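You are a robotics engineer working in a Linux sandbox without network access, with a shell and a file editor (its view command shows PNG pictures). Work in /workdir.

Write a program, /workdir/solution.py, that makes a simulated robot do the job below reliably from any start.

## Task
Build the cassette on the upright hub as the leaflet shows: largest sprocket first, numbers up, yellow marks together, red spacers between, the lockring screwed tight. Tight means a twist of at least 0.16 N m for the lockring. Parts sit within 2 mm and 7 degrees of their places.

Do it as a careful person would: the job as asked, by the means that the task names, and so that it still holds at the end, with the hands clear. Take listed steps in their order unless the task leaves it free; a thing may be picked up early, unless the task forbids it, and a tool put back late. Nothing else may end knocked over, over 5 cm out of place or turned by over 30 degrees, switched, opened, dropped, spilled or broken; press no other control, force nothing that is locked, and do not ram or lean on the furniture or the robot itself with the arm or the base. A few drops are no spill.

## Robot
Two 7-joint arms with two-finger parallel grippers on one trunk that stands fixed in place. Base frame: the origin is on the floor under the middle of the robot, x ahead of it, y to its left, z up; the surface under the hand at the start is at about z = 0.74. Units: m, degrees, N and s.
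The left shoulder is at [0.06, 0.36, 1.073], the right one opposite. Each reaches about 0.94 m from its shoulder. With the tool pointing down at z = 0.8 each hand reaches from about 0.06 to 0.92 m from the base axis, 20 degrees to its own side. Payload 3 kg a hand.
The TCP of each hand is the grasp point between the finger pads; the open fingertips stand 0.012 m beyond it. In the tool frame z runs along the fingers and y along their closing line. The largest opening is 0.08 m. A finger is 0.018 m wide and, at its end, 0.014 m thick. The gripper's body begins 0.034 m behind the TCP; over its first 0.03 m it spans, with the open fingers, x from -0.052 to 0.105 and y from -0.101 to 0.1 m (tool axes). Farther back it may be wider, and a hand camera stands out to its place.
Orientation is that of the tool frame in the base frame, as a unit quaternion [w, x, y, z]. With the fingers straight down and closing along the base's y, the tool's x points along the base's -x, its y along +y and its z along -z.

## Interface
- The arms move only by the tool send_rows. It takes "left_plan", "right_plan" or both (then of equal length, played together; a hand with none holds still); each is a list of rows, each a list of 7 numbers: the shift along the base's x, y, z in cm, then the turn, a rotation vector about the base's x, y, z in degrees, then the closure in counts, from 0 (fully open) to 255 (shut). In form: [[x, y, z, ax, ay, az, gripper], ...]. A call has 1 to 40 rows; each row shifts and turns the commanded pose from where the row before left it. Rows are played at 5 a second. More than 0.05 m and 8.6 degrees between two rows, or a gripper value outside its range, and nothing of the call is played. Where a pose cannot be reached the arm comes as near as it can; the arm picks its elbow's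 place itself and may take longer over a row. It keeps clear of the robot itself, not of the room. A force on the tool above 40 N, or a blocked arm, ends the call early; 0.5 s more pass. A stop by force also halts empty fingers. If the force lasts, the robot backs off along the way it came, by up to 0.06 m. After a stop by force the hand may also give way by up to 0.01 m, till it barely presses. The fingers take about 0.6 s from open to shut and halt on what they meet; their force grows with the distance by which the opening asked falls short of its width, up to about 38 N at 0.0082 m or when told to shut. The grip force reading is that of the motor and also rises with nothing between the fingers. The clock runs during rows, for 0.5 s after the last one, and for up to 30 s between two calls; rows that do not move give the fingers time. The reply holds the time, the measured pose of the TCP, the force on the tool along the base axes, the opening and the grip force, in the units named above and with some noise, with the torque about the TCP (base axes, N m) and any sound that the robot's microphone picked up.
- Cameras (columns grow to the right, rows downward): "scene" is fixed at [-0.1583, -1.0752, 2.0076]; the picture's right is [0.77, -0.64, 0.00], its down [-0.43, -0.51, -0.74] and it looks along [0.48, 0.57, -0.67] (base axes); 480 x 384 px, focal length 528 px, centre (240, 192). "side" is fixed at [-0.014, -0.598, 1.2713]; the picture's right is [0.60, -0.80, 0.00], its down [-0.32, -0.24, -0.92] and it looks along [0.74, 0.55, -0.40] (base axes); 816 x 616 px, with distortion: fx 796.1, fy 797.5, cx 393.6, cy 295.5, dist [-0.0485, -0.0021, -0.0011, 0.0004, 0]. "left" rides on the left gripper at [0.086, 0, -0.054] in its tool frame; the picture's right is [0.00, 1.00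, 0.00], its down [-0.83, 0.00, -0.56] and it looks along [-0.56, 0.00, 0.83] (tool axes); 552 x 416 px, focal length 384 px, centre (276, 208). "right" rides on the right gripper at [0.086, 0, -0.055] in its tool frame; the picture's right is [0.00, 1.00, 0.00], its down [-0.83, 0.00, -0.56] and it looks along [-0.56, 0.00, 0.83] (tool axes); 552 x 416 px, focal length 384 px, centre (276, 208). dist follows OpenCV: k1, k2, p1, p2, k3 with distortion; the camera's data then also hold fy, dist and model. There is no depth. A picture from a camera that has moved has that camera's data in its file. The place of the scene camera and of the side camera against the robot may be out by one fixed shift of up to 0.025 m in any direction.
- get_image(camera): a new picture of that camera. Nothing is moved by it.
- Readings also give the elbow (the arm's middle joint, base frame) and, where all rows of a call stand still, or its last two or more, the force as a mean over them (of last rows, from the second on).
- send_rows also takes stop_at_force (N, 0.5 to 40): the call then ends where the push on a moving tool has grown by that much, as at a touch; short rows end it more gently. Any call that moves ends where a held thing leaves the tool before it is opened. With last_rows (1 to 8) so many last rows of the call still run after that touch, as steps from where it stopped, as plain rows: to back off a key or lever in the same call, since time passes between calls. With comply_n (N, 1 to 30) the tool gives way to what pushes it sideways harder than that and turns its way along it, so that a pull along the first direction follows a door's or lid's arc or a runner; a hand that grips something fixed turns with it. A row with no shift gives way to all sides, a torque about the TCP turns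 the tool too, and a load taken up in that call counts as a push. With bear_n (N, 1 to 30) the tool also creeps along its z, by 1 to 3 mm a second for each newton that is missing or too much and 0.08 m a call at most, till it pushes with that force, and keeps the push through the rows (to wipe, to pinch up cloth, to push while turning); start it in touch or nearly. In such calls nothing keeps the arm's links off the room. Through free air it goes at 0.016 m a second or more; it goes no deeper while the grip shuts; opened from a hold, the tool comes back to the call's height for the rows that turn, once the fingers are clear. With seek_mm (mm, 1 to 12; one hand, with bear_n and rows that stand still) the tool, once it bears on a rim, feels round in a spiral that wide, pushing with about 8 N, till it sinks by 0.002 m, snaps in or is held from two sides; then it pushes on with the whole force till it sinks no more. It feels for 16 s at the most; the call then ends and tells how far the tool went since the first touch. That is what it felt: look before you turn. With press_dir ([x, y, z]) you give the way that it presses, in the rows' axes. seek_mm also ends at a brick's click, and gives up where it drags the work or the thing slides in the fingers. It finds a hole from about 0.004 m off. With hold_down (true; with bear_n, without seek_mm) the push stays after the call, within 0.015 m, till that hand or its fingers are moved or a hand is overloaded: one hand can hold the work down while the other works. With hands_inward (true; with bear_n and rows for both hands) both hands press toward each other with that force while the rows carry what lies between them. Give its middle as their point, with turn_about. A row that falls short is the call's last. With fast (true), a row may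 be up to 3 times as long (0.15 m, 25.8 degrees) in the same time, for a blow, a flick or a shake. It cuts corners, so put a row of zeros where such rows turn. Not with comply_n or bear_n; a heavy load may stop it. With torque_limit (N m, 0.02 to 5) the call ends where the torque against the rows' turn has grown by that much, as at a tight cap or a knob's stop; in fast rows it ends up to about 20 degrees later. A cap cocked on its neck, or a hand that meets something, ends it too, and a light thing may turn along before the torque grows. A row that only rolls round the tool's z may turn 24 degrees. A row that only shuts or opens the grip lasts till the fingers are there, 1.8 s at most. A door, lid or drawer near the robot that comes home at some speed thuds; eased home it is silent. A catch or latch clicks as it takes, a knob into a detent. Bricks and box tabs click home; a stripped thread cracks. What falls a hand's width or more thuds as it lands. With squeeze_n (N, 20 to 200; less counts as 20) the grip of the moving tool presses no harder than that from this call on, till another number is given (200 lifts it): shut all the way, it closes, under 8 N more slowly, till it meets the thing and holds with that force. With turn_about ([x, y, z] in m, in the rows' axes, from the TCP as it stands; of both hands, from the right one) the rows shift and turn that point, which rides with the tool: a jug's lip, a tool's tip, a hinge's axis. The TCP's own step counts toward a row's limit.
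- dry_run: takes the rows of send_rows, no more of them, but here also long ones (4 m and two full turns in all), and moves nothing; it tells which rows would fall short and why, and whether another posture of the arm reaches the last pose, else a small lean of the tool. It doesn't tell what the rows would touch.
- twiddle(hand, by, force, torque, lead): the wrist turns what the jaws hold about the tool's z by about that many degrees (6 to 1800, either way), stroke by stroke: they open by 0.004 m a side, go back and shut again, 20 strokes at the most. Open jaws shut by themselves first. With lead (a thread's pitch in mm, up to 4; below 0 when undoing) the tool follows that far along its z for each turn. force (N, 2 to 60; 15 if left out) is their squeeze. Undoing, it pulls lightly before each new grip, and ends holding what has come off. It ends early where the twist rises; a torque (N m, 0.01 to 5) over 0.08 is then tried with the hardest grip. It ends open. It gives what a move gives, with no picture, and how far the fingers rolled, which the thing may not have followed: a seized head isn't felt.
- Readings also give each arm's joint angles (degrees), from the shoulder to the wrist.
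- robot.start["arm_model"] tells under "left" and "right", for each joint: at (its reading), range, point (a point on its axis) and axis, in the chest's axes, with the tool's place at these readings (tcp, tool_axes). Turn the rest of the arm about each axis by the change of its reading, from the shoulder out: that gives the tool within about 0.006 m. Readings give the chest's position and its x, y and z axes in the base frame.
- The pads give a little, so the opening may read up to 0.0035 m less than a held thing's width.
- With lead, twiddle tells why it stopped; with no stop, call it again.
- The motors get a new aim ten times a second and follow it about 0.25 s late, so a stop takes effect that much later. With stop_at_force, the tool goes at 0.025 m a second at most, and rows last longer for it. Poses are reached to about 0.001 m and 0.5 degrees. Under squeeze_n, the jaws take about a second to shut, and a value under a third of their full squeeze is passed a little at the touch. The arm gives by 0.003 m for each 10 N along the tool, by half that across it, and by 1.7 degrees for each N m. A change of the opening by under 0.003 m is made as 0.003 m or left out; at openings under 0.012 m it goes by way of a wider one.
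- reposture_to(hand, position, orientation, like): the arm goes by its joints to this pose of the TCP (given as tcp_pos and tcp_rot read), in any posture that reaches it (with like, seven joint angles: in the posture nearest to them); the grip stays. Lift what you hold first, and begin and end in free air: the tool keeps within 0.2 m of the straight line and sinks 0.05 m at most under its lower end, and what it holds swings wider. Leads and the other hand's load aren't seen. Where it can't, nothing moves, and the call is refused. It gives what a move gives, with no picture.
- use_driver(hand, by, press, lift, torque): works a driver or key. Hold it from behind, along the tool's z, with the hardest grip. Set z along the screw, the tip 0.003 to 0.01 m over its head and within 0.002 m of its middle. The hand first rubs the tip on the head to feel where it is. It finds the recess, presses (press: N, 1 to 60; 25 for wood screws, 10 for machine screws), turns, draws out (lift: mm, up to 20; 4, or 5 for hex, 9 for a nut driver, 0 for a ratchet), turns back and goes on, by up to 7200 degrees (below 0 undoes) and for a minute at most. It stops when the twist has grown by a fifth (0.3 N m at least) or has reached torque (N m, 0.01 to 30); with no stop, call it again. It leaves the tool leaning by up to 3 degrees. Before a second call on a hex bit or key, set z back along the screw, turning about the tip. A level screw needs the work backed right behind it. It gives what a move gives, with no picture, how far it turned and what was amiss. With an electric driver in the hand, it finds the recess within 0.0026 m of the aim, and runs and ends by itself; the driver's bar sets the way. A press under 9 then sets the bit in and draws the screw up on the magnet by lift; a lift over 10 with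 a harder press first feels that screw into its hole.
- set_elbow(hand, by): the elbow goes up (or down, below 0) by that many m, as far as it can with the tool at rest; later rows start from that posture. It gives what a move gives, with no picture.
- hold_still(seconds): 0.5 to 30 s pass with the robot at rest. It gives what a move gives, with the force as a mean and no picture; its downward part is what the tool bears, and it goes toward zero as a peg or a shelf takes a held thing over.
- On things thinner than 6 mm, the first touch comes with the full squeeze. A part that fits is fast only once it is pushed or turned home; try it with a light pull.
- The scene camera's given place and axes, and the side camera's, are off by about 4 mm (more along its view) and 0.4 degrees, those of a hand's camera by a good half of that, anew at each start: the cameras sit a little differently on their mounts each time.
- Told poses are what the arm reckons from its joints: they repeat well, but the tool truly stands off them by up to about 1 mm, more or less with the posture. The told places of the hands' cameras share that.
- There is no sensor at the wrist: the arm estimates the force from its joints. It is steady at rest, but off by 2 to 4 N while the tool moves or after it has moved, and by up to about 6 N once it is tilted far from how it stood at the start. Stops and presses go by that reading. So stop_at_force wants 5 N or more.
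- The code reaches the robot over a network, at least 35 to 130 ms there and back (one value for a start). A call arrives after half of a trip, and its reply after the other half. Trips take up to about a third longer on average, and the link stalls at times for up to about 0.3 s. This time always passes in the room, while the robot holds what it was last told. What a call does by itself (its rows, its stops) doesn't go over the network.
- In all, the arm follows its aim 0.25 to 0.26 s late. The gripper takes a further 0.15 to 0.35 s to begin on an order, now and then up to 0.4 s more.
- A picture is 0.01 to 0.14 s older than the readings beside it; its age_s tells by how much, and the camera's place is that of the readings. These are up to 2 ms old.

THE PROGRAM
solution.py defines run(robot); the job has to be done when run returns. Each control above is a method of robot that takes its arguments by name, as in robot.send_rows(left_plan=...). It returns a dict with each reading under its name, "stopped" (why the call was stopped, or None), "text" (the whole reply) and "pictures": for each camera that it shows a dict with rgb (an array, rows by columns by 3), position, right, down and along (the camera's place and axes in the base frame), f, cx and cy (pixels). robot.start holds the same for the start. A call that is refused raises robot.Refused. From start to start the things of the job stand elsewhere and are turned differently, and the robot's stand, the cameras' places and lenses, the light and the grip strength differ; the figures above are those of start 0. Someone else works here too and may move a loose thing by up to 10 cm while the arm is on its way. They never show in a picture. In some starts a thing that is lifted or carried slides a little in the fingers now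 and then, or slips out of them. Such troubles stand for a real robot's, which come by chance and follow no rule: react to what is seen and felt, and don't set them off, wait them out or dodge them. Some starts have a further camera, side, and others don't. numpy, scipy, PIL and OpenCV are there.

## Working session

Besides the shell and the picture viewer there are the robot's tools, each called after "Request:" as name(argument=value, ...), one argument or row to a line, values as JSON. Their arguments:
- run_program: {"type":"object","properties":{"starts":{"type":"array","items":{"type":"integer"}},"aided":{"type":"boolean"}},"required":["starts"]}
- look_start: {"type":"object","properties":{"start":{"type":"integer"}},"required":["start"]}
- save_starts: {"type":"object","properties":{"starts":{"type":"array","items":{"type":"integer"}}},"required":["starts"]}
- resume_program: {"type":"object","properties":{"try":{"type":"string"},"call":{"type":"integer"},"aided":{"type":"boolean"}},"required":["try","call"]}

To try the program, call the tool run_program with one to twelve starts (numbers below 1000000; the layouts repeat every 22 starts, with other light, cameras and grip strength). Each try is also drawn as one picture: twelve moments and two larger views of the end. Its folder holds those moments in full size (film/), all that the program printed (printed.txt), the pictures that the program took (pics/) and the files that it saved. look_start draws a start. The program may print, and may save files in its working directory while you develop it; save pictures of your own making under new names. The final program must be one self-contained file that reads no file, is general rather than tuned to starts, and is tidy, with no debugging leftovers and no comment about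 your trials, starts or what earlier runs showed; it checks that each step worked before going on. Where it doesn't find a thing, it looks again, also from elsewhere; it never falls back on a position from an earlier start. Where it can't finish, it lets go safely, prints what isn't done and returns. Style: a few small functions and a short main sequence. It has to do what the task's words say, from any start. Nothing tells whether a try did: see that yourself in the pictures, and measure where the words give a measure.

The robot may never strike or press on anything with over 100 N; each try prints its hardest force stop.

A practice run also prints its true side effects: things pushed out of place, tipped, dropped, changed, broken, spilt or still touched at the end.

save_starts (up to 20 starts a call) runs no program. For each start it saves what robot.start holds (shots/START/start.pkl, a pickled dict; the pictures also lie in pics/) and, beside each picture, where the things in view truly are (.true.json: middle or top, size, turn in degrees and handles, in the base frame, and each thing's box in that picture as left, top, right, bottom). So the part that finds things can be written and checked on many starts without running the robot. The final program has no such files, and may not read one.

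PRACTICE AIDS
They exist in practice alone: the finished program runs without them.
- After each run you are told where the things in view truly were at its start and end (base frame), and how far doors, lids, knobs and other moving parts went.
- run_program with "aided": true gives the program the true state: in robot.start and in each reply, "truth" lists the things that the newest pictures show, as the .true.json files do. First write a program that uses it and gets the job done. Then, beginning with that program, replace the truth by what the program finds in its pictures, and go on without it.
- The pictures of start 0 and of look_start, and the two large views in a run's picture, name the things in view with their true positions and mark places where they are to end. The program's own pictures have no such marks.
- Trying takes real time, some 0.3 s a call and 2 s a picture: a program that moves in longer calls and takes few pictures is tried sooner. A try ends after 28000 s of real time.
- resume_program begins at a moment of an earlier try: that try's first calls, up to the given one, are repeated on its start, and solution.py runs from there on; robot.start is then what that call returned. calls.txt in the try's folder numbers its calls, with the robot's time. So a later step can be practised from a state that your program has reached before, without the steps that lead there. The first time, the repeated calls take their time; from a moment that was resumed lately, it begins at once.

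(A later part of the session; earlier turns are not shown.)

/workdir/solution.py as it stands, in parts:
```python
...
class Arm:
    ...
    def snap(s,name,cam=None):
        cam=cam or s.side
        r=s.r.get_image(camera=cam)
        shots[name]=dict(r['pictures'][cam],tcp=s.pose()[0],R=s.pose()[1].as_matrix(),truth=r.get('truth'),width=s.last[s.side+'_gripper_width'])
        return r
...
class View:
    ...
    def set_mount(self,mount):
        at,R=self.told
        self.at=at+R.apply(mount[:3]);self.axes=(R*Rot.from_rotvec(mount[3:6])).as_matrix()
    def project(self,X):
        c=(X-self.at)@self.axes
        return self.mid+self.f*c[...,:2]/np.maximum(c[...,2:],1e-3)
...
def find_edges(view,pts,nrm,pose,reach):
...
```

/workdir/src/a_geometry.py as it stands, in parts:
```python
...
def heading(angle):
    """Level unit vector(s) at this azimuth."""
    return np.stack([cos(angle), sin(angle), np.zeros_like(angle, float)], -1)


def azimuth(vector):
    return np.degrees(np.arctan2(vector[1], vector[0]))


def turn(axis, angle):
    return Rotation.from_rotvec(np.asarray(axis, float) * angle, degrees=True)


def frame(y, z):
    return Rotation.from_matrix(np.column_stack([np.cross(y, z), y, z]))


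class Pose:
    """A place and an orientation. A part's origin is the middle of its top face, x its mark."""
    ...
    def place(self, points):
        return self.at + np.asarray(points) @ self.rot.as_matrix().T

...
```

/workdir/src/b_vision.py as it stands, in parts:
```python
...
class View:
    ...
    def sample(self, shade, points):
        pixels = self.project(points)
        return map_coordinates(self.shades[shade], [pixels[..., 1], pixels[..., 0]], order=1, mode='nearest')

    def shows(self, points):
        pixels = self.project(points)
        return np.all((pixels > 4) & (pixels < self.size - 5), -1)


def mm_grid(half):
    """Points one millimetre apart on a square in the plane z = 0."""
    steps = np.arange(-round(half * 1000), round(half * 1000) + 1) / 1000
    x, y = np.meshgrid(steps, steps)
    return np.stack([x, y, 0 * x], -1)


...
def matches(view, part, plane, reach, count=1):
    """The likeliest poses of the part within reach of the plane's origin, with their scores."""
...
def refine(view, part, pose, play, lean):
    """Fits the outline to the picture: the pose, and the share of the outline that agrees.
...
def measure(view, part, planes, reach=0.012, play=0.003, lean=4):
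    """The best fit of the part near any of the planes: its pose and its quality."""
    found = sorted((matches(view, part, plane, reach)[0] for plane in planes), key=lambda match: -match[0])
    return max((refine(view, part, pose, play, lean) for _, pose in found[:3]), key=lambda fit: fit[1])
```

View /workdir/v/a.png

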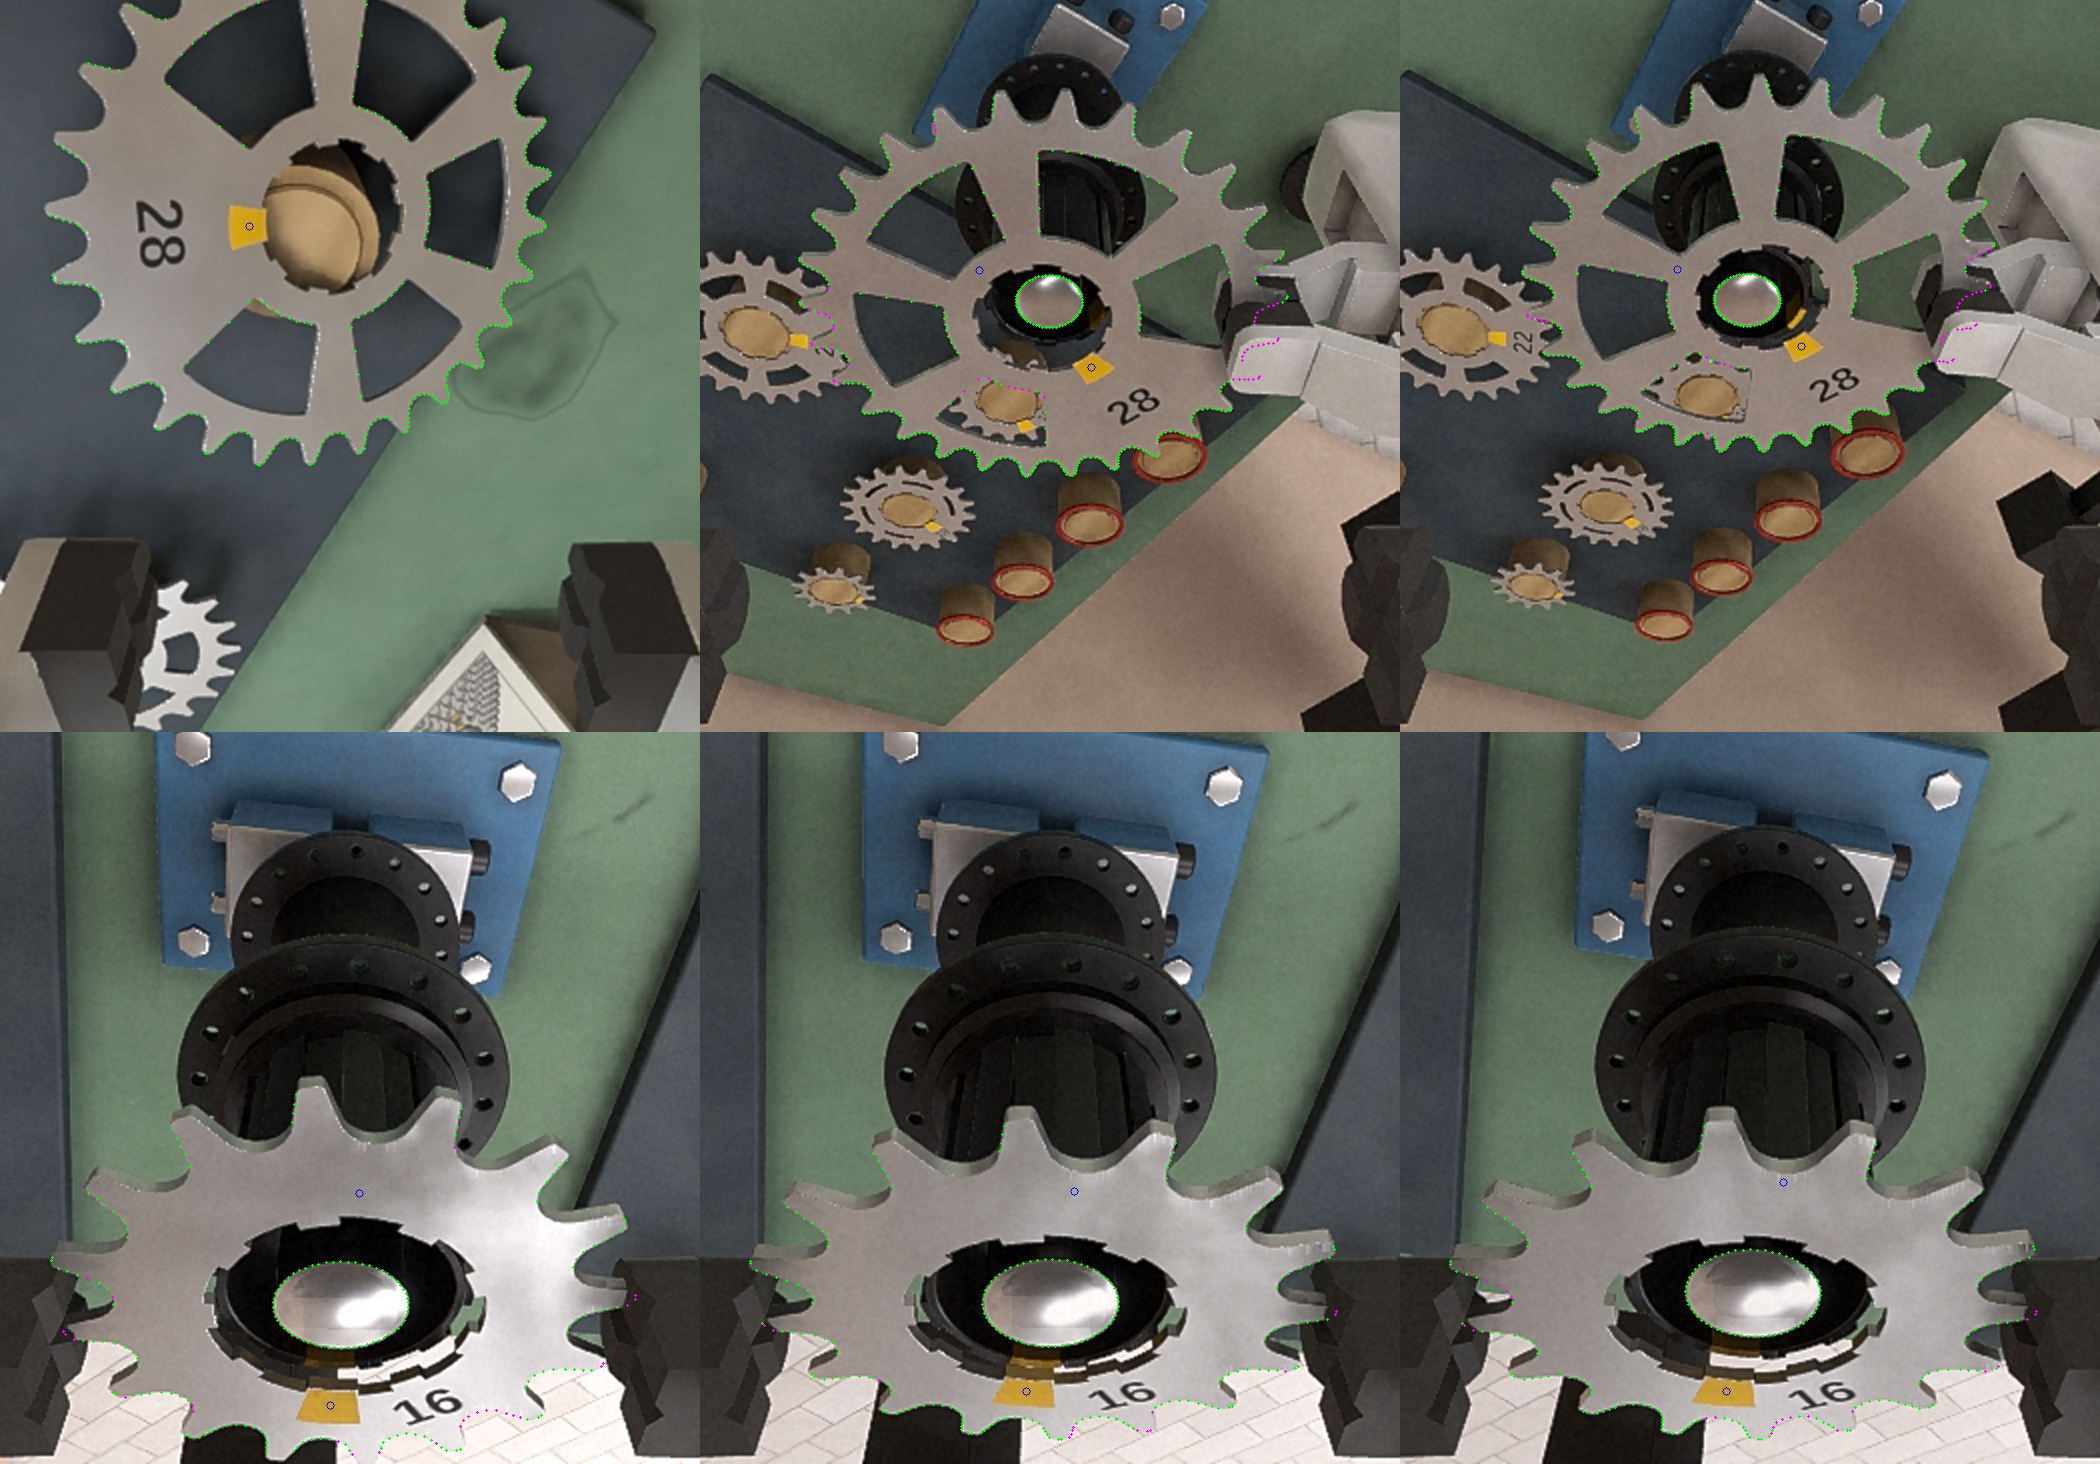

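```bash
cd /workdir; cat > src/c_hand.py <<'E'
# ---------------------------------------------------------------- hands

CAMERA_AT, CAMERA_LOOKS = np.array([0.086, 0, -0.054]), np.array([-0.5614, 0, 0.8275])
TRAVEL_HEIGHT = 0.97


def downward(side, lean):
    """Fingers down, the camera toward the azimuth `side`, the fingers leaning that way by `lean`."""
    return frame(heading(side - 90), sin(lean) * heading(side) - cos(lean) * UP)


def viewpoint(target, distance, side, lean):
    """The tool pose from which the hand's camera has the target in the middle of its picture."""
    rot = downward(side, lean)
    return Pose(target - rot.apply(distance * CAMERA_LOOKS + CAMERA_AT), rot)


def at_least(pose, height):
    return pose + UP * max(0, height - pose.at[2])


class Hand:
    """One arm with its gripper and camera."""

    def __init__(self, robot, side):
        self.robot, self.side, self.outward = robot, side, 1 if side == 'left' else -1
        self.reading, self.opening, self.mount = robot.start, WIDE_OPEN, np.zeros(6)
        self.shoulder = np.array([0.06, 0.36 * self.outward, 1.073])
        self.home = Pose([0.58, 0.36 * self.outward, 1.05], downward(45 * self.outward, 0))
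        self.home_joints = None

    @property
    def pose(self):
        return Pose(self.reading[f'{self.side}_tcp_pos'], Rotation.from_quat(np.roll(self.reading[f'{self.side}_tcp_rot'], -1)))

    @property
    def width(self):
        return self.reading[f'{self.side}_gripper_width']

    def rows(self, poses, step, swing):
        closure, rows, last = 255 * (1 - self.opening / WIDE_OPEN), [], self.pose
        for pose in poses:
            shift, twist = pose.at - last.at, (pose.rot * last.rot.inv()).as_rotvec(degrees=True)
            count = int(max(np.linalg.norm(shift) / step, np.linalg.norm(twist) / swing)) + 1
            rows += [np.r_[shift * 100 / count, twist / count, closure].tolist()] * count
            last = pose
        return rows

    def play(self, rows, **options):
        for first in range(0, len(rows), 40):
            self.reading = self.robot.send_rows(**{f'{self.side}_plan': rows[first:first + 40]}, **options)
            if self.reading['stopped']:
                break

    def move(self, *poses, step=0.04, **options):
        """Goes through the poses in straight lines; tells whether it came to the last."""
        self.play(self.rows([*poses, poses[-1]], step, 8), **options)
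        miss = poses[-1].inv() @ self.pose
        return not self.reading['stopped'] and np.linalg.norm(miss.at) < 0.004 and miss.rot.magnitude() < 0.04

    def reaches(self, *poses):
        return 'short' not in self.robot.dry_run(**{f'{self.side}_plan': self.rows(poses, 4, 360)})['text']

    def route(self, goal, height=TRAVEL_HEIGHT):
        """The way to the goal over the top of everything on the table."""
        return at_least(self.pose, height), at_least(goal, height), goal

    def grip(self, opening, **options):
        self.opening = float(np.clip(opening, 0, WIDE_OPEN))
        self.play(self.rows([self.pose] * 7, 1, 8), **options)

    def seek(self, force, reach):
        """Presses what is held down and feels round for the fit, then pushes it home."""
        self.play(self.rows([self.pose] * 5, 1, 8), bear_n=force, seek_mm=reach, press_dir=[0, 0, -1])

    def look(self):
        return View(self.robot.get_image(camera=self.side)['pictures'][self.side], self.mount)

    def look_at(self, target, distance, stances=((0, 12), (0, 22), (30, 25), (-20, 30))):
        """A picture of the target from the first stance (camera side, lean) that is in reach."""
        for side, lean in stances:
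            route = self.route(viewpoint(target, distance, side * self.outward, lean))
            if self.reaches(*route) and self.move(*route):
                return self.look()
        return None

    def park(self):
        """Goes home and takes up the posture that the arm first had there."""
        self.move(at_least(self.pose, self.home.at[2]), self.home)
        joints = self.reading[f'{self.side}_joint angles']
        self.home_joints = self.home_joints or joints
        if np.abs(np.subtract(joints, self.home_joints)).max() > 20:
            self.reading = self.robot.reposture_to(hand=self.side, position=self.home.at.tolist(), like=self.home_joints,
                                                   orientation=np.roll(self.home.rot.as_quat(), 1).tolist())


E
cat > src/d_find.py <<'E'
# ---------------------------------------------------------------- finding things

TABLE, MAT, POST = 0.74, 0.75, 0.774        # heights that the searches begin from
HUB_HEIGHT = 0.162


def resting_planes(part, at):
    """The level planes in which the part's top face may lie."""
    heights = (TABLE + 0.007, MAT + 0.007) if part is LOCKRING else (POST + part.thickness, MAT + part.thickness, TABLE + part.thickness)
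    return [Pose([at[0], at[1], height]) for height in heights]


def spot(view, part, at, reach):
    """All the places near `at` where the picture shows such a part lying level."""
    found = []
    for plane in resting_planes(part, at):
        for _, guess in matches(view, part, plane, reach, 6 if part is SPACER else 1):
            pose, quality = refine(view, part, guess, 0.01, 4)
            if quality > 0.65 and all(np.linalg.norm(pose.at - other.at) > 0.03 for other in found):
                found.append(pose)
    return found


def calibrate(hand, sprocket, pose):
    """Finds how the camera sits on the hand from pictures of one sprocket taken all round."""
    sightings = []
    for side, lean, distance in ((0, -10, 0.16), (0, 28, 0.14), (45, 10, 0.13), (90, -10, 0.14), (90, 25, 0.16),
                                 (135, 10, 0.2), (175, 25, 0.14), (175, -10, 0.16), (90, 8, 0.22)):
        view = hand.look_at(pose.at, distance, [(side, lean)])
        seen, quality = measure(view, sprocket, [pose]) if view else (None, 0)
        if quality > 0.7:
            points, normals, offsets = find_edges(view, sprocket, seen, 1.5)
            good = np.abs(offsets) < 1
            sightings.append((view, seen.inv().place(points[good]), normals[good],
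                              np.sum(view.project(points[good]) * normals[good], 1) + offsets[good]))

    def misfit(unknowns):
        plate = Pose(pose.at + unknowns[6:9], turn(UP, azimuth(pose.x) + np.degrees(unknowns[9])))
        for view, *_ in sightings:
            view.set_mount(unknowns[:6])
        return np.concatenate([np.sum(view.project(plate.place(points)) * normals, 1) + unknowns[10] - edges
                               for view, points, normals, edges in sightings])

    if len(sightings) < 7:
        return False
    fit = least_squares(misfit, np.zeros(11), loss='soft_l1', f_scale=0.3, x_scale=[1e-3] * 3 + [1e-2] * 3 + [1e-3] * 3 + [1e-2, 1])
    log('calibrate', hand.side, fit.x[:3] * 1000, np.degrees(fit.x[3:6]), np.percentile(np.abs(fit.fun), [50, 95]))
    if np.percentile(np.abs(fit.fun), 95) > 2:
        return False
    hand.mount = fit.x[:6]
    return True


def blue_plate(view, at):
    """The middle of the hub's blue stand, if the picture shows it."""
    points = Pose([at[0], at[1], TABLE + 0.006]).place(mm_grid(0.25))
    blue = np.uint8((view.sample('blue', points) > 15) & view.shows(points))
    blue = cv2.morphologyEx(blue, cv2.MORPH_OPEN, np.ones((5, 5)))
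    if blue.sum() < 1500:
        return None
    (column, row), _, _ = cv2.minAreaRect(cv2.findNonZero(blue))
    return points[round(row), round(column)]


def crossing(views, points):
    """Where the lines of sight from the cameras to the points meet."""
    rays = [(point - view.at) / np.linalg.norm(point - view.at) for view, point in zip(views, points)]
    across = [np.eye(3) - np.outer(ray, ray) for ray in rays]
    return np.linalg.solve(sum(across), sum(matrix @ view.at for matrix, view in zip(across, views)))


def groove_azimuth(view, top):
    """The direction of the hub's yellow groove, from the yellow on its rim."""
    angles = np.arange(0, 360, 0.25)
    rim = top - UP * AXLE_RISE + heading(angles)[:, None] * np.linspace(0.015, 0.0158, 3)[:, None]
    yellow = view.sample('yellow', rim).mean(1)
    return azimuth(heading(angles[yellow > yellow.max() / 2]).mean(0))


def locate_hub(hand, guess):
    """The pose of the axle's end, x toward the yellow groove, as this hand's camera sees it."""
    views, ends = [], []
    for distance, stances in ((0.2, [(0, 28)]), (0.13, [(0, 32)]), (0.13, [(0, 5), (0, 10), (0, 15)]), (0.13, [(60, 12), (50, 20)])):
        view = hand.look_at(guess, distance, stances)
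        planes = [Pose(guess + UP * rise) for rise in (0, -0.01, 0.01)]
        end, quality = measure(view, AXLE, planes, reach=0.02 if views else 0.035, play=0.01, lean=0.01) if view else (None, 0)
        log('axle', end and end.at * 1000, quality)
        if quality > 0.7:
            views.append(view)
            ends.append(end.at)
            guess = end.at
    if len(views) < 3:
        return None
    top = crossing(views, ends)
    return Pose(top, turn(UP, azimuth(sum(heading(groove_azimuth(view, top)) for view in views[1:]))))


E
cat > src/z_dev.py <<'E'
import pickle
np.set_printoptions(suppress=True,linewidth=170,precision=2)
shots={};TRUTH=[None]
def sp(p): return f"{(p.at*1000).round(2)} yaw {azimuth(p.x):.1f} tilt {p.tilt:.1f}@{azimuth(p.z):.0f}"
def log(*a): print(*[sp(x) if isinstance(x,Pose) else round(x,4) if isinstance(x,float) else x for x in a])
_look=Hand.look
def look(self):
    r=self.robot.get_image(camera=self.side);pic=r['pictures'][self.side];TRUTH[0]=r.get('truth')
    shots[len(shots)]=dict(pic,mount=self.mount.copy(),side=self.side);print(f'  [pic {len(shots)-1} {self.side}]')
    return View(pic,self.mount)
Hand.look=look
_play=Hand.play
def play(self,rows,**o):
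    _play(self,rows,**o);l=self.reading;k=self.side
    odd=l['stopped'] or ('short' in l['text'] and l['text'].split('chest axes')[1][60:300].replace('\n',' '))
    if odd or VERBOSE: print(f"   {k} t={l['clock']} {(self.pose.at*1000).round(1)} F{l[k+'_wrist_force']} w{self.width} {l.get(f'the {k} tool went since the first touch','')} {(odd or '').split('; the commanded')[0]}")
Hand.play=play
VERBOSE=False
def save(): pickle.dump(shots,open('shots.pkl','wb'))
E
cat > e9.py <<'E'
AXLE_RISE=.003
def run(robot):
  try:
    hands=[Hand(robot,s) for s in('left','right')]
    for h in hands:h.park();log(h.home_joints)
    for h in hands:
        found=[]
        for x,y in((.74,.3),(.68,.06)):
            at=np.array([x,y*h.outward,POST]);v=h.look_at(at,.34)
            for part in SPROCKETS+[SPACER,LOCKRING]:
                for p in spot(v,part,at,.27):log(part.name,p);found.append((part,p))
            b=blue_plate(v,at);log('blue',b if b is None else b*1000)
        part,p=min([f for f in found if f[0] in SPROCKETS[:7]],key=lambda f:np.linalg.norm(f[1].at-[.68,.25*h.outward,POST]))
        log(calibrate(h,part,p))
        log('hub',locate_hub(h,np.r_[b[:2],TABLE+HUB_HEIGHT]))
        h.park()
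  finally: save()
E
cat src/[a-d]_*.py src/z_dev.py e9.py > solution.py
```

```text
(no output)
```

Request:
run_program(
  starts=[0,1,2],
)

```text
start 0: the program crashed; ended at 58 s after 35 calls; force stops 0; side effects: none; picture: runs/015_start0/film.png
truly, at the start (base frame, m): cassette sprocket middle [0.845, 0.318, 0.775], turned -73.0 degrees; cassette sprocket middle [0.832, 0.158, 0.775], turned -73.0 degrees; cassette sprocket middle [0.722, 0.355, 0.775], turned -93.0 degrees; cassette sprocket middle [0.714, 0.25, 0.775], turned -109.0 degrees; cassette sprocket middle [0.706, 0.138, 0.775], turned -126.0 degrees; spacer ring middle [0.624, 0.357, 0.775], turned -94.0 degrees; spacer ring middle [0.618, 0.282, 0.775], turned -94.0 degrees; spacer ring middle [0.613, 0.208, 0.775], turned -94.0 degrees; spacer ring middle [0.607, 0.133, 0.775], turned -94.0 degrees; cassette sprocket middle [0.817, -0.209, 0.775], turned -99.0 degrees; cassette sprocket middle [0.816, -0.369, 0.775], turned -97.0 degrees; cassette sprocket middle [0.686, -0.218, 0.775], turned -122.0 degrees; cassette sprocket middle [0.691, -0.358, 0.775], turned -122.0 degrees; spacer ring middle [0.595, -0.175, 0.775], turned -90.0 degrees; spacer ring middle [0.594, -0.25, 0.775], turned -90.0 degrees; spacer ring middle [0.593, -0.325, 0.775], turned -90.0 degrees
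truly, at the end (base frame, m): cassette sprocket middle [0.845, 0.318, 0.775], turned -73.0 degrees; cassette sprocket middle [0.832, 0.158, 0.775], turned -73.0 degrees; cassette sprocket middle [0.722, 0.355, 0.775], turned -93.0 degrees; cassette sprocket middle [0.714, 0.25, 0.775], turned -109.0 degrees; cassette sprocket middle [0.706, 0.138, 0.775], turned -126.0 degrees; spacer ring middle [0.624, 0.357, 0.775], turned -94.0 degrees; spacer ring middle [0.618, 0.282, 0.775], turned -94.0 degrees; spacer ring middle [0.613, 0.208, 0.775], turned -94.0 degrees; spacer ring middle [0.607, 0.133, 0.775], turned -94.0 degrees; cassette sprocket middle [0.817, -0.209, 0.775], turned -99.0 degrees; cassette sprocket middle [0.816, -0.369, 0.775], turned -97.0 degrees; cassette sprocket middle [0.686, -0.218, 0.775], turned -122.0 degrees; cassette sprocket middle [0.691, -0.358, 0.775], turned -122.0 degrees; spacer ring middle [0.595, -0.175, 0.775], turned -90.0 degrees; spacer ring middle [0.594, -0.25, 0.775], turned -90.0 degrees; spacer ring middle [0.593, -0.325, 0.775], turned -90.0 degrees
[5.2, -3.4, -5.3, 125.8, 0.0, 57.5, -134.9]
[7.8, -3.3, -7.6, 125.5, -0.6, 58.1, -134.3]
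  [pic 0 left]
sprocket 28 [845.48 315.94 778.45] yaw -163.2 tilt 0.1@119
sprocket 22 [832.8  157.12 779.18] yaw -163.0 tilt 0.3@-138
sprocket 18 [715.58 248.58 779.58] yaw 160.5 tilt 0.4@124
sprocket 16 [715.72 243.39 785.88] yaw 158.5 tilt 12.5@-91
sprocket 14 [707.2  138.22 780.75] yaw 144.2 tilt 0.3@-92
sprocket 12 [724.86 353.15 781.13] yaw 176.7 tilt 1.0@135
spacer [618.95 281.41 778.31] yaw 0.0 tilt 1.6@-3
spacer [625.06 356.2  778.44] yaw -0.0 tilt 1.4@15
spacer [614.6  207.16 780.52] yaw -0.0 tilt 0.2@100
blue None
  [pic 1 left]
sprocket 22 [833.58 155.94 778.67] yaw -163.0 tilt 0.5@126
sprocket 18 [716.2  246.83 778.99] yaw 160.4 tilt 0.3@157
sprocket 14 [707.66 135.62 780.25] yaw 144.2 tilt 0.5@143
spacer [ 594.68 -176.18  779.04] yaw -0.0 tilt 1.4@-162
spacer [619.6  281.76 776.89] yaw 0.0 tilt 1.7@-167
spacer [613.7  206.68 777.76] yaw -0.0 tilt 1.0@-18
spacer [607.98 131.77 777.99] yaw 0.0 tilt 1.9@-9
blue None
  [pic 2 left]
  [pic 3 left]
  [pic 4 left]
  [pic 5 left]
  [pic 6 left]
  [pic 7 left]
  [pic 8 left]
  [pic 9 left]
  [pic 10 left]
calibrate left [-0.91 -0.66  1.  ] [-0.08 -0.1   0.29] [0.24 0.91]
True
Traceback (most recent call last):
  File "solution.py", line 506, in run
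    log('hub',locate_hub(h,np.r_[b[:2],TABLE+HUB_HEIGHT]))
                                 ~^^^^
TypeError: 'NoneType' object is not subscriptable

start 1: the program crashed; ended at 57 s after 33 calls; force stops 0; side effects: none; picture: runs/015_start1/film.png
truly, at the start (base frame, m): cassette sprocket middle [0.873, 0.459, 0.775], turned -70.0 degrees; cassette sprocket middle [0.868, 0.299, 0.775], turned -70.0 degrees; cassette sprocket middle [0.749, 0.491, 0.775], turned -91.0 degrees; cassette sprocket middle [0.745, 0.385, 0.775], turned -107.0 degrees; cassette sprocket middle [0.742, 0.273, 0.775], turned -123.0 degrees; spacer ring middle [0.65, 0.489, 0.775], turned -92.0 degrees; spacer ring middle [0.648, 0.414, 0.775], turned -92.0 degrees; spacer ring middle [0.646, 0.339, 0.775], turned -92.0 degrees; spacer ring middle [0.644, 0.264, 0.775], turned -92.0 degrees; cassette sprocket middle [0.863, -0.127, 0.775], turned -95.0 degrees; cassette sprocket middle [0.871, -0.287, 0.775], turned -93.0 degrees; cassette sprocket middle [0.733, -0.144, 0.775], turned -119.0 degrees; cassette sprocket middle [0.746, -0.283, 0.775], turned -119.0 degrees; spacer ring middle [0.639, -0.106, 0.775], turned -87.0 degrees; spacer ring middle [0.643, -0.181, 0.775], turned -87.0 degrees; spacer ring middle [0.646, -0.256, 0.775], turned -87.0 degrees
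truly, at the end (base frame, m): cassette sprocket middle [0.873, 0.459, 0.775], turned -70.0 degrees; cassette sprocket middle [0.868, 0.299, 0.775], turned -70.0 degrees; cassette sprocket middle [0.749, 0.491, 0.775], turned -91.0 degrees; cassette sprocket middle [0.745, 0.385, 0.775], turned -107.0 degrees; cassette sprocket middle [0.742, 0.273, 0.775], turned -123.0 degrees; spacer ring middle [0.65, 0.489, 0.775], turned -92.0 degrees; spacer ring middle [0.648, 0.414, 0.775], turned -92.0 degrees; spacer ring middle [0.646, 0.339, 0.775], turned -92.0 degrees; spacer ring middle [0.644, 0.264, 0.775], turned -92.0 degrees; cassette sprocket middle [0.863, -0.127, 0.775], turned -95.0 degrees; cassette sprocket middle [0.871, -0.287, 0.775], turned -93.0 degrees; cassette sprocket middle [0.733, -0.144, 0.775], turned -119.0 degrees; cassette sprocket middle [0.746, -0.283, 0.775], turned -119.0 degrees; spacer ring middle [0.639, -0.106, 0.775], turned -87.0 degrees; spacer ring middle [0.643, -0.181, 0.775], turned -87.0 degrees; spacer ring middle [0.646, -0.256, 0.775], turned -87.0 degrees
[7.1, -3.3, -7.0, 125.7, -0.8, 57.6, -134.4]
[1.9, -3.5, -2.0, 125.9, -0.3, 57.6, -134.8]
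  [pic 0 left]
sprocket 28 [872.29 457.39 777.49] yaw -160.4 tilt 0.1@2
sprocket 22 [867.39 297.69 778.21] yaw -160.2 tilt 0.3@46
sprocket 18 [745.91 382.86 779.84] yaw 163.2 tilt 0.4@118
sprocket 14 [742.39 271.82 779.73] yaw 147.1 tilt 0.3@82
sprocket 12 [749.5  487.51 780.67] yaw 179.3 tilt 0.3@92
spacer [642.99 262.05 778.71] yaw 0.0 tilt 1.5@9
spacer [645.49 337.07 778.84] yaw 0.0 tilt 2.5@-1
spacer [647.59 412.2  778.5 ] yaw 0.0 tilt 2.5@-18
spacer [650.02 487.13 778.33] yaw -0.0 tilt 1.8@-165
blue [768. 109. 746.]
  [pic 1 left]
sprocket 20 [ 732.47 -144.7   778.84] yaw 151.0 tilt 0.3@-48
spacer [ 638.51 -107.63  779.49] yaw -0.0 tilt 0.7@176
spacer [641.81 263.17 776.45] yaw 0.1 tilt 2.8@-47
spacer [ 640.74 -184.62  776.21] yaw -0.0 tilt 1.5@-117
blue None
  [pic 2 left]
  [pic 3 left]
  [pic 4 left]
  [pic 5 left]
  [pic 6 left]
  [pic 7 left]
  [pic 8 left]
  [pic 9 left]
calibrate left [-1.24  0.19  1.02] [ 0.16  0.12 -0.06] [0.2  0.54]
True
Traceback (most recent call last):
  File "solution.py", line 506, in run
    log('hub',locate_hub(h,np.r_[b[:2],TABLE+HUB_HEIGHT]))
                                 ~^^^^
TypeError: 'NoneType' object is not subscriptable

start 2: the program crashed; ended at 54 s after 33 calls; force stops 0; side effects: none; picture: runs/015_start2/film.png
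truly, at the start (base frame, m): cassette sprocket middle [0.861, 0.32, 0.775], turned -65.0 degrees; cassette sprocket middle [0.87, 0.16, 0.775], turned -65.0 degrees; cassette sprocket middle [0.734, 0.341, 0.775], turned -86.0 degrees; cassette sprocket middle [0.74, 0.235, 0.775], turned -102.0 degrees; cassette sprocket middle [0.747, 0.123, 0.775], turned -118.0 degrees; spacer ring middle [0.637, 0.329, 0.775], turned -87.0 degrees; spacer ring middle [0.641, 0.255, 0.775], turned -87.0 degrees; spacer ring middle [0.645, 0.18, 0.775], turned -87.0 degrees; spacer ring middle [0.65, 0.105, 0.775], turned -87.0 degrees; cassette sprocket middle [0.848, -0.207, 0.775], turned -107.0 degrees; cassette sprocket middle [0.823, -0.365, 0.775], turned -105.0 degrees; cassette sprocket middle [0.717, -0.197, 0.775], turned -131.0 degrees; cassette sprocket middle [0.701, -0.336, 0.775], turned -130.0 degrees; spacer ring middle [0.633, -0.14, 0.775], turned -99.0 degrees; spacer ring middle [0.621, -0.215, 0.775], turned -99.0 degrees; spacer ring middle [0.61, -0.289, 0.775], turned -99.0 degrees
truly, at the end (base frame, m): cassette sprocket middle [0.861, 0.32, 0.775], turned -65.0 degrees; cassette sprocket middle [0.87, 0.16, 0.775], turned -65.0 degrees; cassette sprocket middle [0.734, 0.341, 0.775], turned -86.0 degrees; cassette sprocket middle [0.74, 0.235, 0.775], turned -102.0 degrees; cassette sprocket middle [0.747, 0.123, 0.775], turned -118.0 degrees; spacer ring middle [0.637, 0.329, 0.775], turned -87.0 degrees; spacer ring middle [0.641, 0.255, 0.775], turned -87.0 degrees; spacer ring middle [0.645, 0.18, 0.775], turned -87.0 degrees; spacer ring middle [0.65, 0.105, 0.775], turned -87.0 degrees; cassette sprocket middle [0.848, -0.207, 0.775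], turned -107.0 degrees; cassette sprocket middle [0.823, -0.365, 0.775], turned -105.0 degrees; cassette sprocket middle [0.717, -0.197, 0.775], turned -131.0 degrees; cassette sprocket middle [0.701, -0.336, 0.775], turned -130.0 degrees; spacer ring middle [0.633, -0.14, 0.775], turned -99.0 degrees; spacer ring middle [0.621, -0.215, 0.775], turned -99.0 degrees; spacer ring middle [0.61, -0.289, 0.775], turned -99.0 degrees
[3.0, -3.4, -3.0, 125.8, -0.1, 57.6, -134.9]
[1.6, -3.1, -1.6, 125.6, 0.0, 57.7, -135.1]
  [pic 0 left]
sprocket 28 [863.77 319.47 779.45] yaw -155.4 tilt 0.1@-41
sprocket 22 [872.57 160.57 779.8 ] yaw -155.2 tilt 0.6@-111
sprocket 18 [744.26 235.25 780.7 ] yaw 168.2 tilt 0.2@-164
sprocket 14 [750.51 124.4  780.7 ] yaw 152.0 tilt 0.6@-91
sprocket 12 [738.84 340.1  782.06] yaw -175.7 tilt 0.9@-174
spacer [644.78 254.9  780.57] yaw 0.0 tilt 1.0@-13
spacer [640.67 329.62 780.88] yaw -0.0 tilt 1.3@21
spacer [652.36 104.78 778.6 ] yaw 0.0 tilt 1.8@-178
spacer [649.3  180.42 780.86] yaw 0.0 tilt 0.5@117
blue None
  [pic 1 left]
sprocket 18 [744.05 233.54 780.69] yaw 168.2 tilt 0.2@-77
sprocket 14 [750.41 122.06 781.99] yaw 151.9 tilt 0.8@145
spacer [ 635.64 -139.63  780.05] yaw -0.0 tilt 0.4@-164
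spacer [652.63 105.07 779.36] yaw -0.0 tilt 0.8@-17
spacer [644.39 254.8  779.56] yaw 0.0 tilt 1.8@-66
spacer [648.63 179.72 779.91] yaw 0.0 tilt 2.0@-48
blue None
  [pic 2 left]
  [pic 3 left]
  [pic 4 left]
  [pic 5 left]
  [pic 6 left]
  [pic 7 left]
  [pic 8 left]
  [pic 9 left]
calibrate left [-1.48  1.04  3.02] [-0.21  0.23 -0.02] [0.25 0.81]
True
Traceback (most recent call last):
  File "solution.py", line 506, in run
    log('hub',locate_hub(h,np.r_[b[:2],TABLE+HUB_HEIGHT]))
                                 ~^^^^
TypeError: 'NoneType' object is not subscriptable
```

```bash
cd /workdir; ls runs; for d in runs/015* runs/016* runs/017*; do grep -v '\[pic' $d/printed.txt | cut -c1-200; done
```

```text
002_start0
003_start0
004_start0
005_start0
006_start0
007_start0
008_start0
009_start0
010_start0
011_start0
012_start0
013_start0
014_start0
015_start0
015_start1
015_start2
[5.2, -3.4, -5.3, 125.8, 0.0, 57.5, -134.9]
[7.8, -3.3, -7.6, 125.5, -0.6, 58.1, -134.3]
sprocket 28 [845.48 315.94 778.45] yaw -163.2 tilt 0.1@119
sprocket 22 [832.8  157.12 779.18] yaw -163.0 tilt 0.3@-138
sprocket 18 [715.58 248.58 779.58] yaw 160.5 tilt 0.4@124
sprocket 16 [715.72 243.39 785.88] yaw 158.5 tilt 12.5@-91
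sprocket 14 [707.2  138.22 780.75] yaw 144.2 tilt 0.3@-92
sprocket 12 [724.86 353.15 781.13] yaw 176.7 tilt 1.0@135
spacer [618.95 281.41 778.31] yaw 0.0 tilt 1.6@-3
spacer [625.06 356.2  778.44] yaw -0.0 tilt 1.4@15
spacer [614.6  207.16 780.52] yaw -0.0 tilt 0.2@100
blue None
sprocket 22 [833.58 155.94 778.67] yaw -163.0 tilt 0.5@126
sprocket 18 [716.2  246.83 778.99] yaw 160.4 tilt 0.3@157
sprocket 14 [707.66 135.62 780.25] yaw 144.2 tilt 0.5@143
spacer [ 594.68 -176.18  779.04] yaw -0.0 tilt 1.4@-162
spacer [619.6  281.76 776.89] yaw 0.0 tilt 1.7@-167
spacer [613.7  206.68 777.76] yaw -0.0 tilt 1.0@-18
spacer [607.98 131.77 777.99] yaw 0.0 tilt 1.9@-9
blue None
calibrate left [-0.91 -0.66  1.  ] [-0.08 -0.1   0.29] [0.24 0.91]
True
Traceback (most recent call last):
  File "solution.py", line 506, in run
    log('hub',locate_hub(h,np.r_[b[:2],TABLE+HUB_HEIGHT]))
                                 ~^^^^
TypeError: 'NoneType' object is not subscriptable
[7.1, -3.3, -7.0, 125.7, -0.8, 57.6, -134.4]
[1.9, -3.5, -2.0, 125.9, -0.3, 57.6, -134.8]
sprocket 28 [872.29 457.39 777.49] yaw -160.4 tilt 0.1@2
sprocket 22 [867.39 297.69 778.21] yaw -160.2 tilt 0.3@46
sprocket 18 [745.91 382.86 779.84] yaw 163.2 tilt 0.4@118
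sprocket 14 [742.39 271.82 779.73] yaw 147.1 tilt 0.3@82
sprocket 12 [749.5  487.51 780.67] yaw 179.3 tilt 0.3@92
spacer [642.99 262.05 778.71] yaw 0.0 tilt 1.5@9
spacer [645.49 337.07 778.84] yaw 0.0 tilt 2.5@-1
spacer [647.59 412.2  778.5 ] yaw 0.0 tilt 2.5@-18
spacer [650.02 487.13 778.33] yaw -0.0 tilt 1.8@-165
blue [768. 109. 746.]
sprocket 20 [ 732.47 -144.7   778.84] yaw 151.0 tilt 0.3@-48
spacer [ 638.51 -107.63  779.49] yaw -0.0 tilt 0.7@176
spacer [641.81 263.17 776.45] yaw 0.1 tilt 2.8@-47
spacer [ 640.74 -184.62  776.21] yaw -0.0 tilt 1.5@-117
blue None
calibrate left [-1.24  0.19  1.02] [ 0.16  0.12 -0.06] [0.2  0.54]
True
Traceback (most recent call last):
  File "solution.py", line 506, in run
    log('hub',locate_hub(h,np.r_[b[:2],TABLE+HUB_HEIGHT]))
                                 ~^^^^
TypeError: 'NoneType' object is not subscriptable
[3.0, -3.4, -3.0, 125.8, -0.1, 57.6, -134.9]
[1.6, -3.1, -1.6, 125.6, 0.0, 57.7, -135.1]
sprocket 28 [863.77 319.47 779.45] yaw -155.4 tilt 0.1@-41
sprocket 22 [872.57 160.57 779.8 ] yaw -155.2 tilt 0.6@-111
sprocket 18 [744.26 235.25 780.7 ] yaw 168.2 tilt 0.2@-164
sprocket 14 [750.51 124.4  780.7 ] yaw 152.0 tilt 0.6@-91
sprocket 12 [738.84 340.1  782.06] yaw -175.7 tilt 0.9@-174
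spacer [644.78 254.9  780.57] yaw 0.0 tilt 1.0@-13
spacer [640.67 329.62 780.88] yaw -0.0 tilt 1.3@21
spacer [652.36 104.78 778.6 ] yaw 0.0 tilt 1.8@-178
spacer [649.3  180.42 780.86] yaw 0.0 tilt 0.5@117
blue None
sprocket 18 [744.05 233.54 780.69] yaw 168.2 tilt 0.2@-77
sprocket 14 [750.41 122.06 781.99] yaw 151.9 tilt 0.8@145
spacer [ 635.64 -139.63  780.05] yaw -0.0 tilt 0.4@-164
spacer [652.63 105.07 779.36] yaw -0.0 tilt 0.8@-17
spacer [644.39 254.8  779.56] yaw 0.0 tilt 1.8@-66
spacer [648.63 179.72 779.91] yaw 0.0 tilt 2.0@-48
blue None
calibrate left [-1.48  1.04  3.02] [-0.21  0.23 -0.02] [0.25 0.81]
True
Traceback (most recent call last):
  File "solution.py", line 506, in run
    log('hub',locate_hub(h,np.r_[b[:2],TABLE+HUB_HEIGHT]))
                                 ~^^^^
TypeError: 'NoneType' object is not subscriptablegrep: runs/016*/printed.txt: No such file or directory
grep: runs/017*/printed.txt: No such file or directory
```

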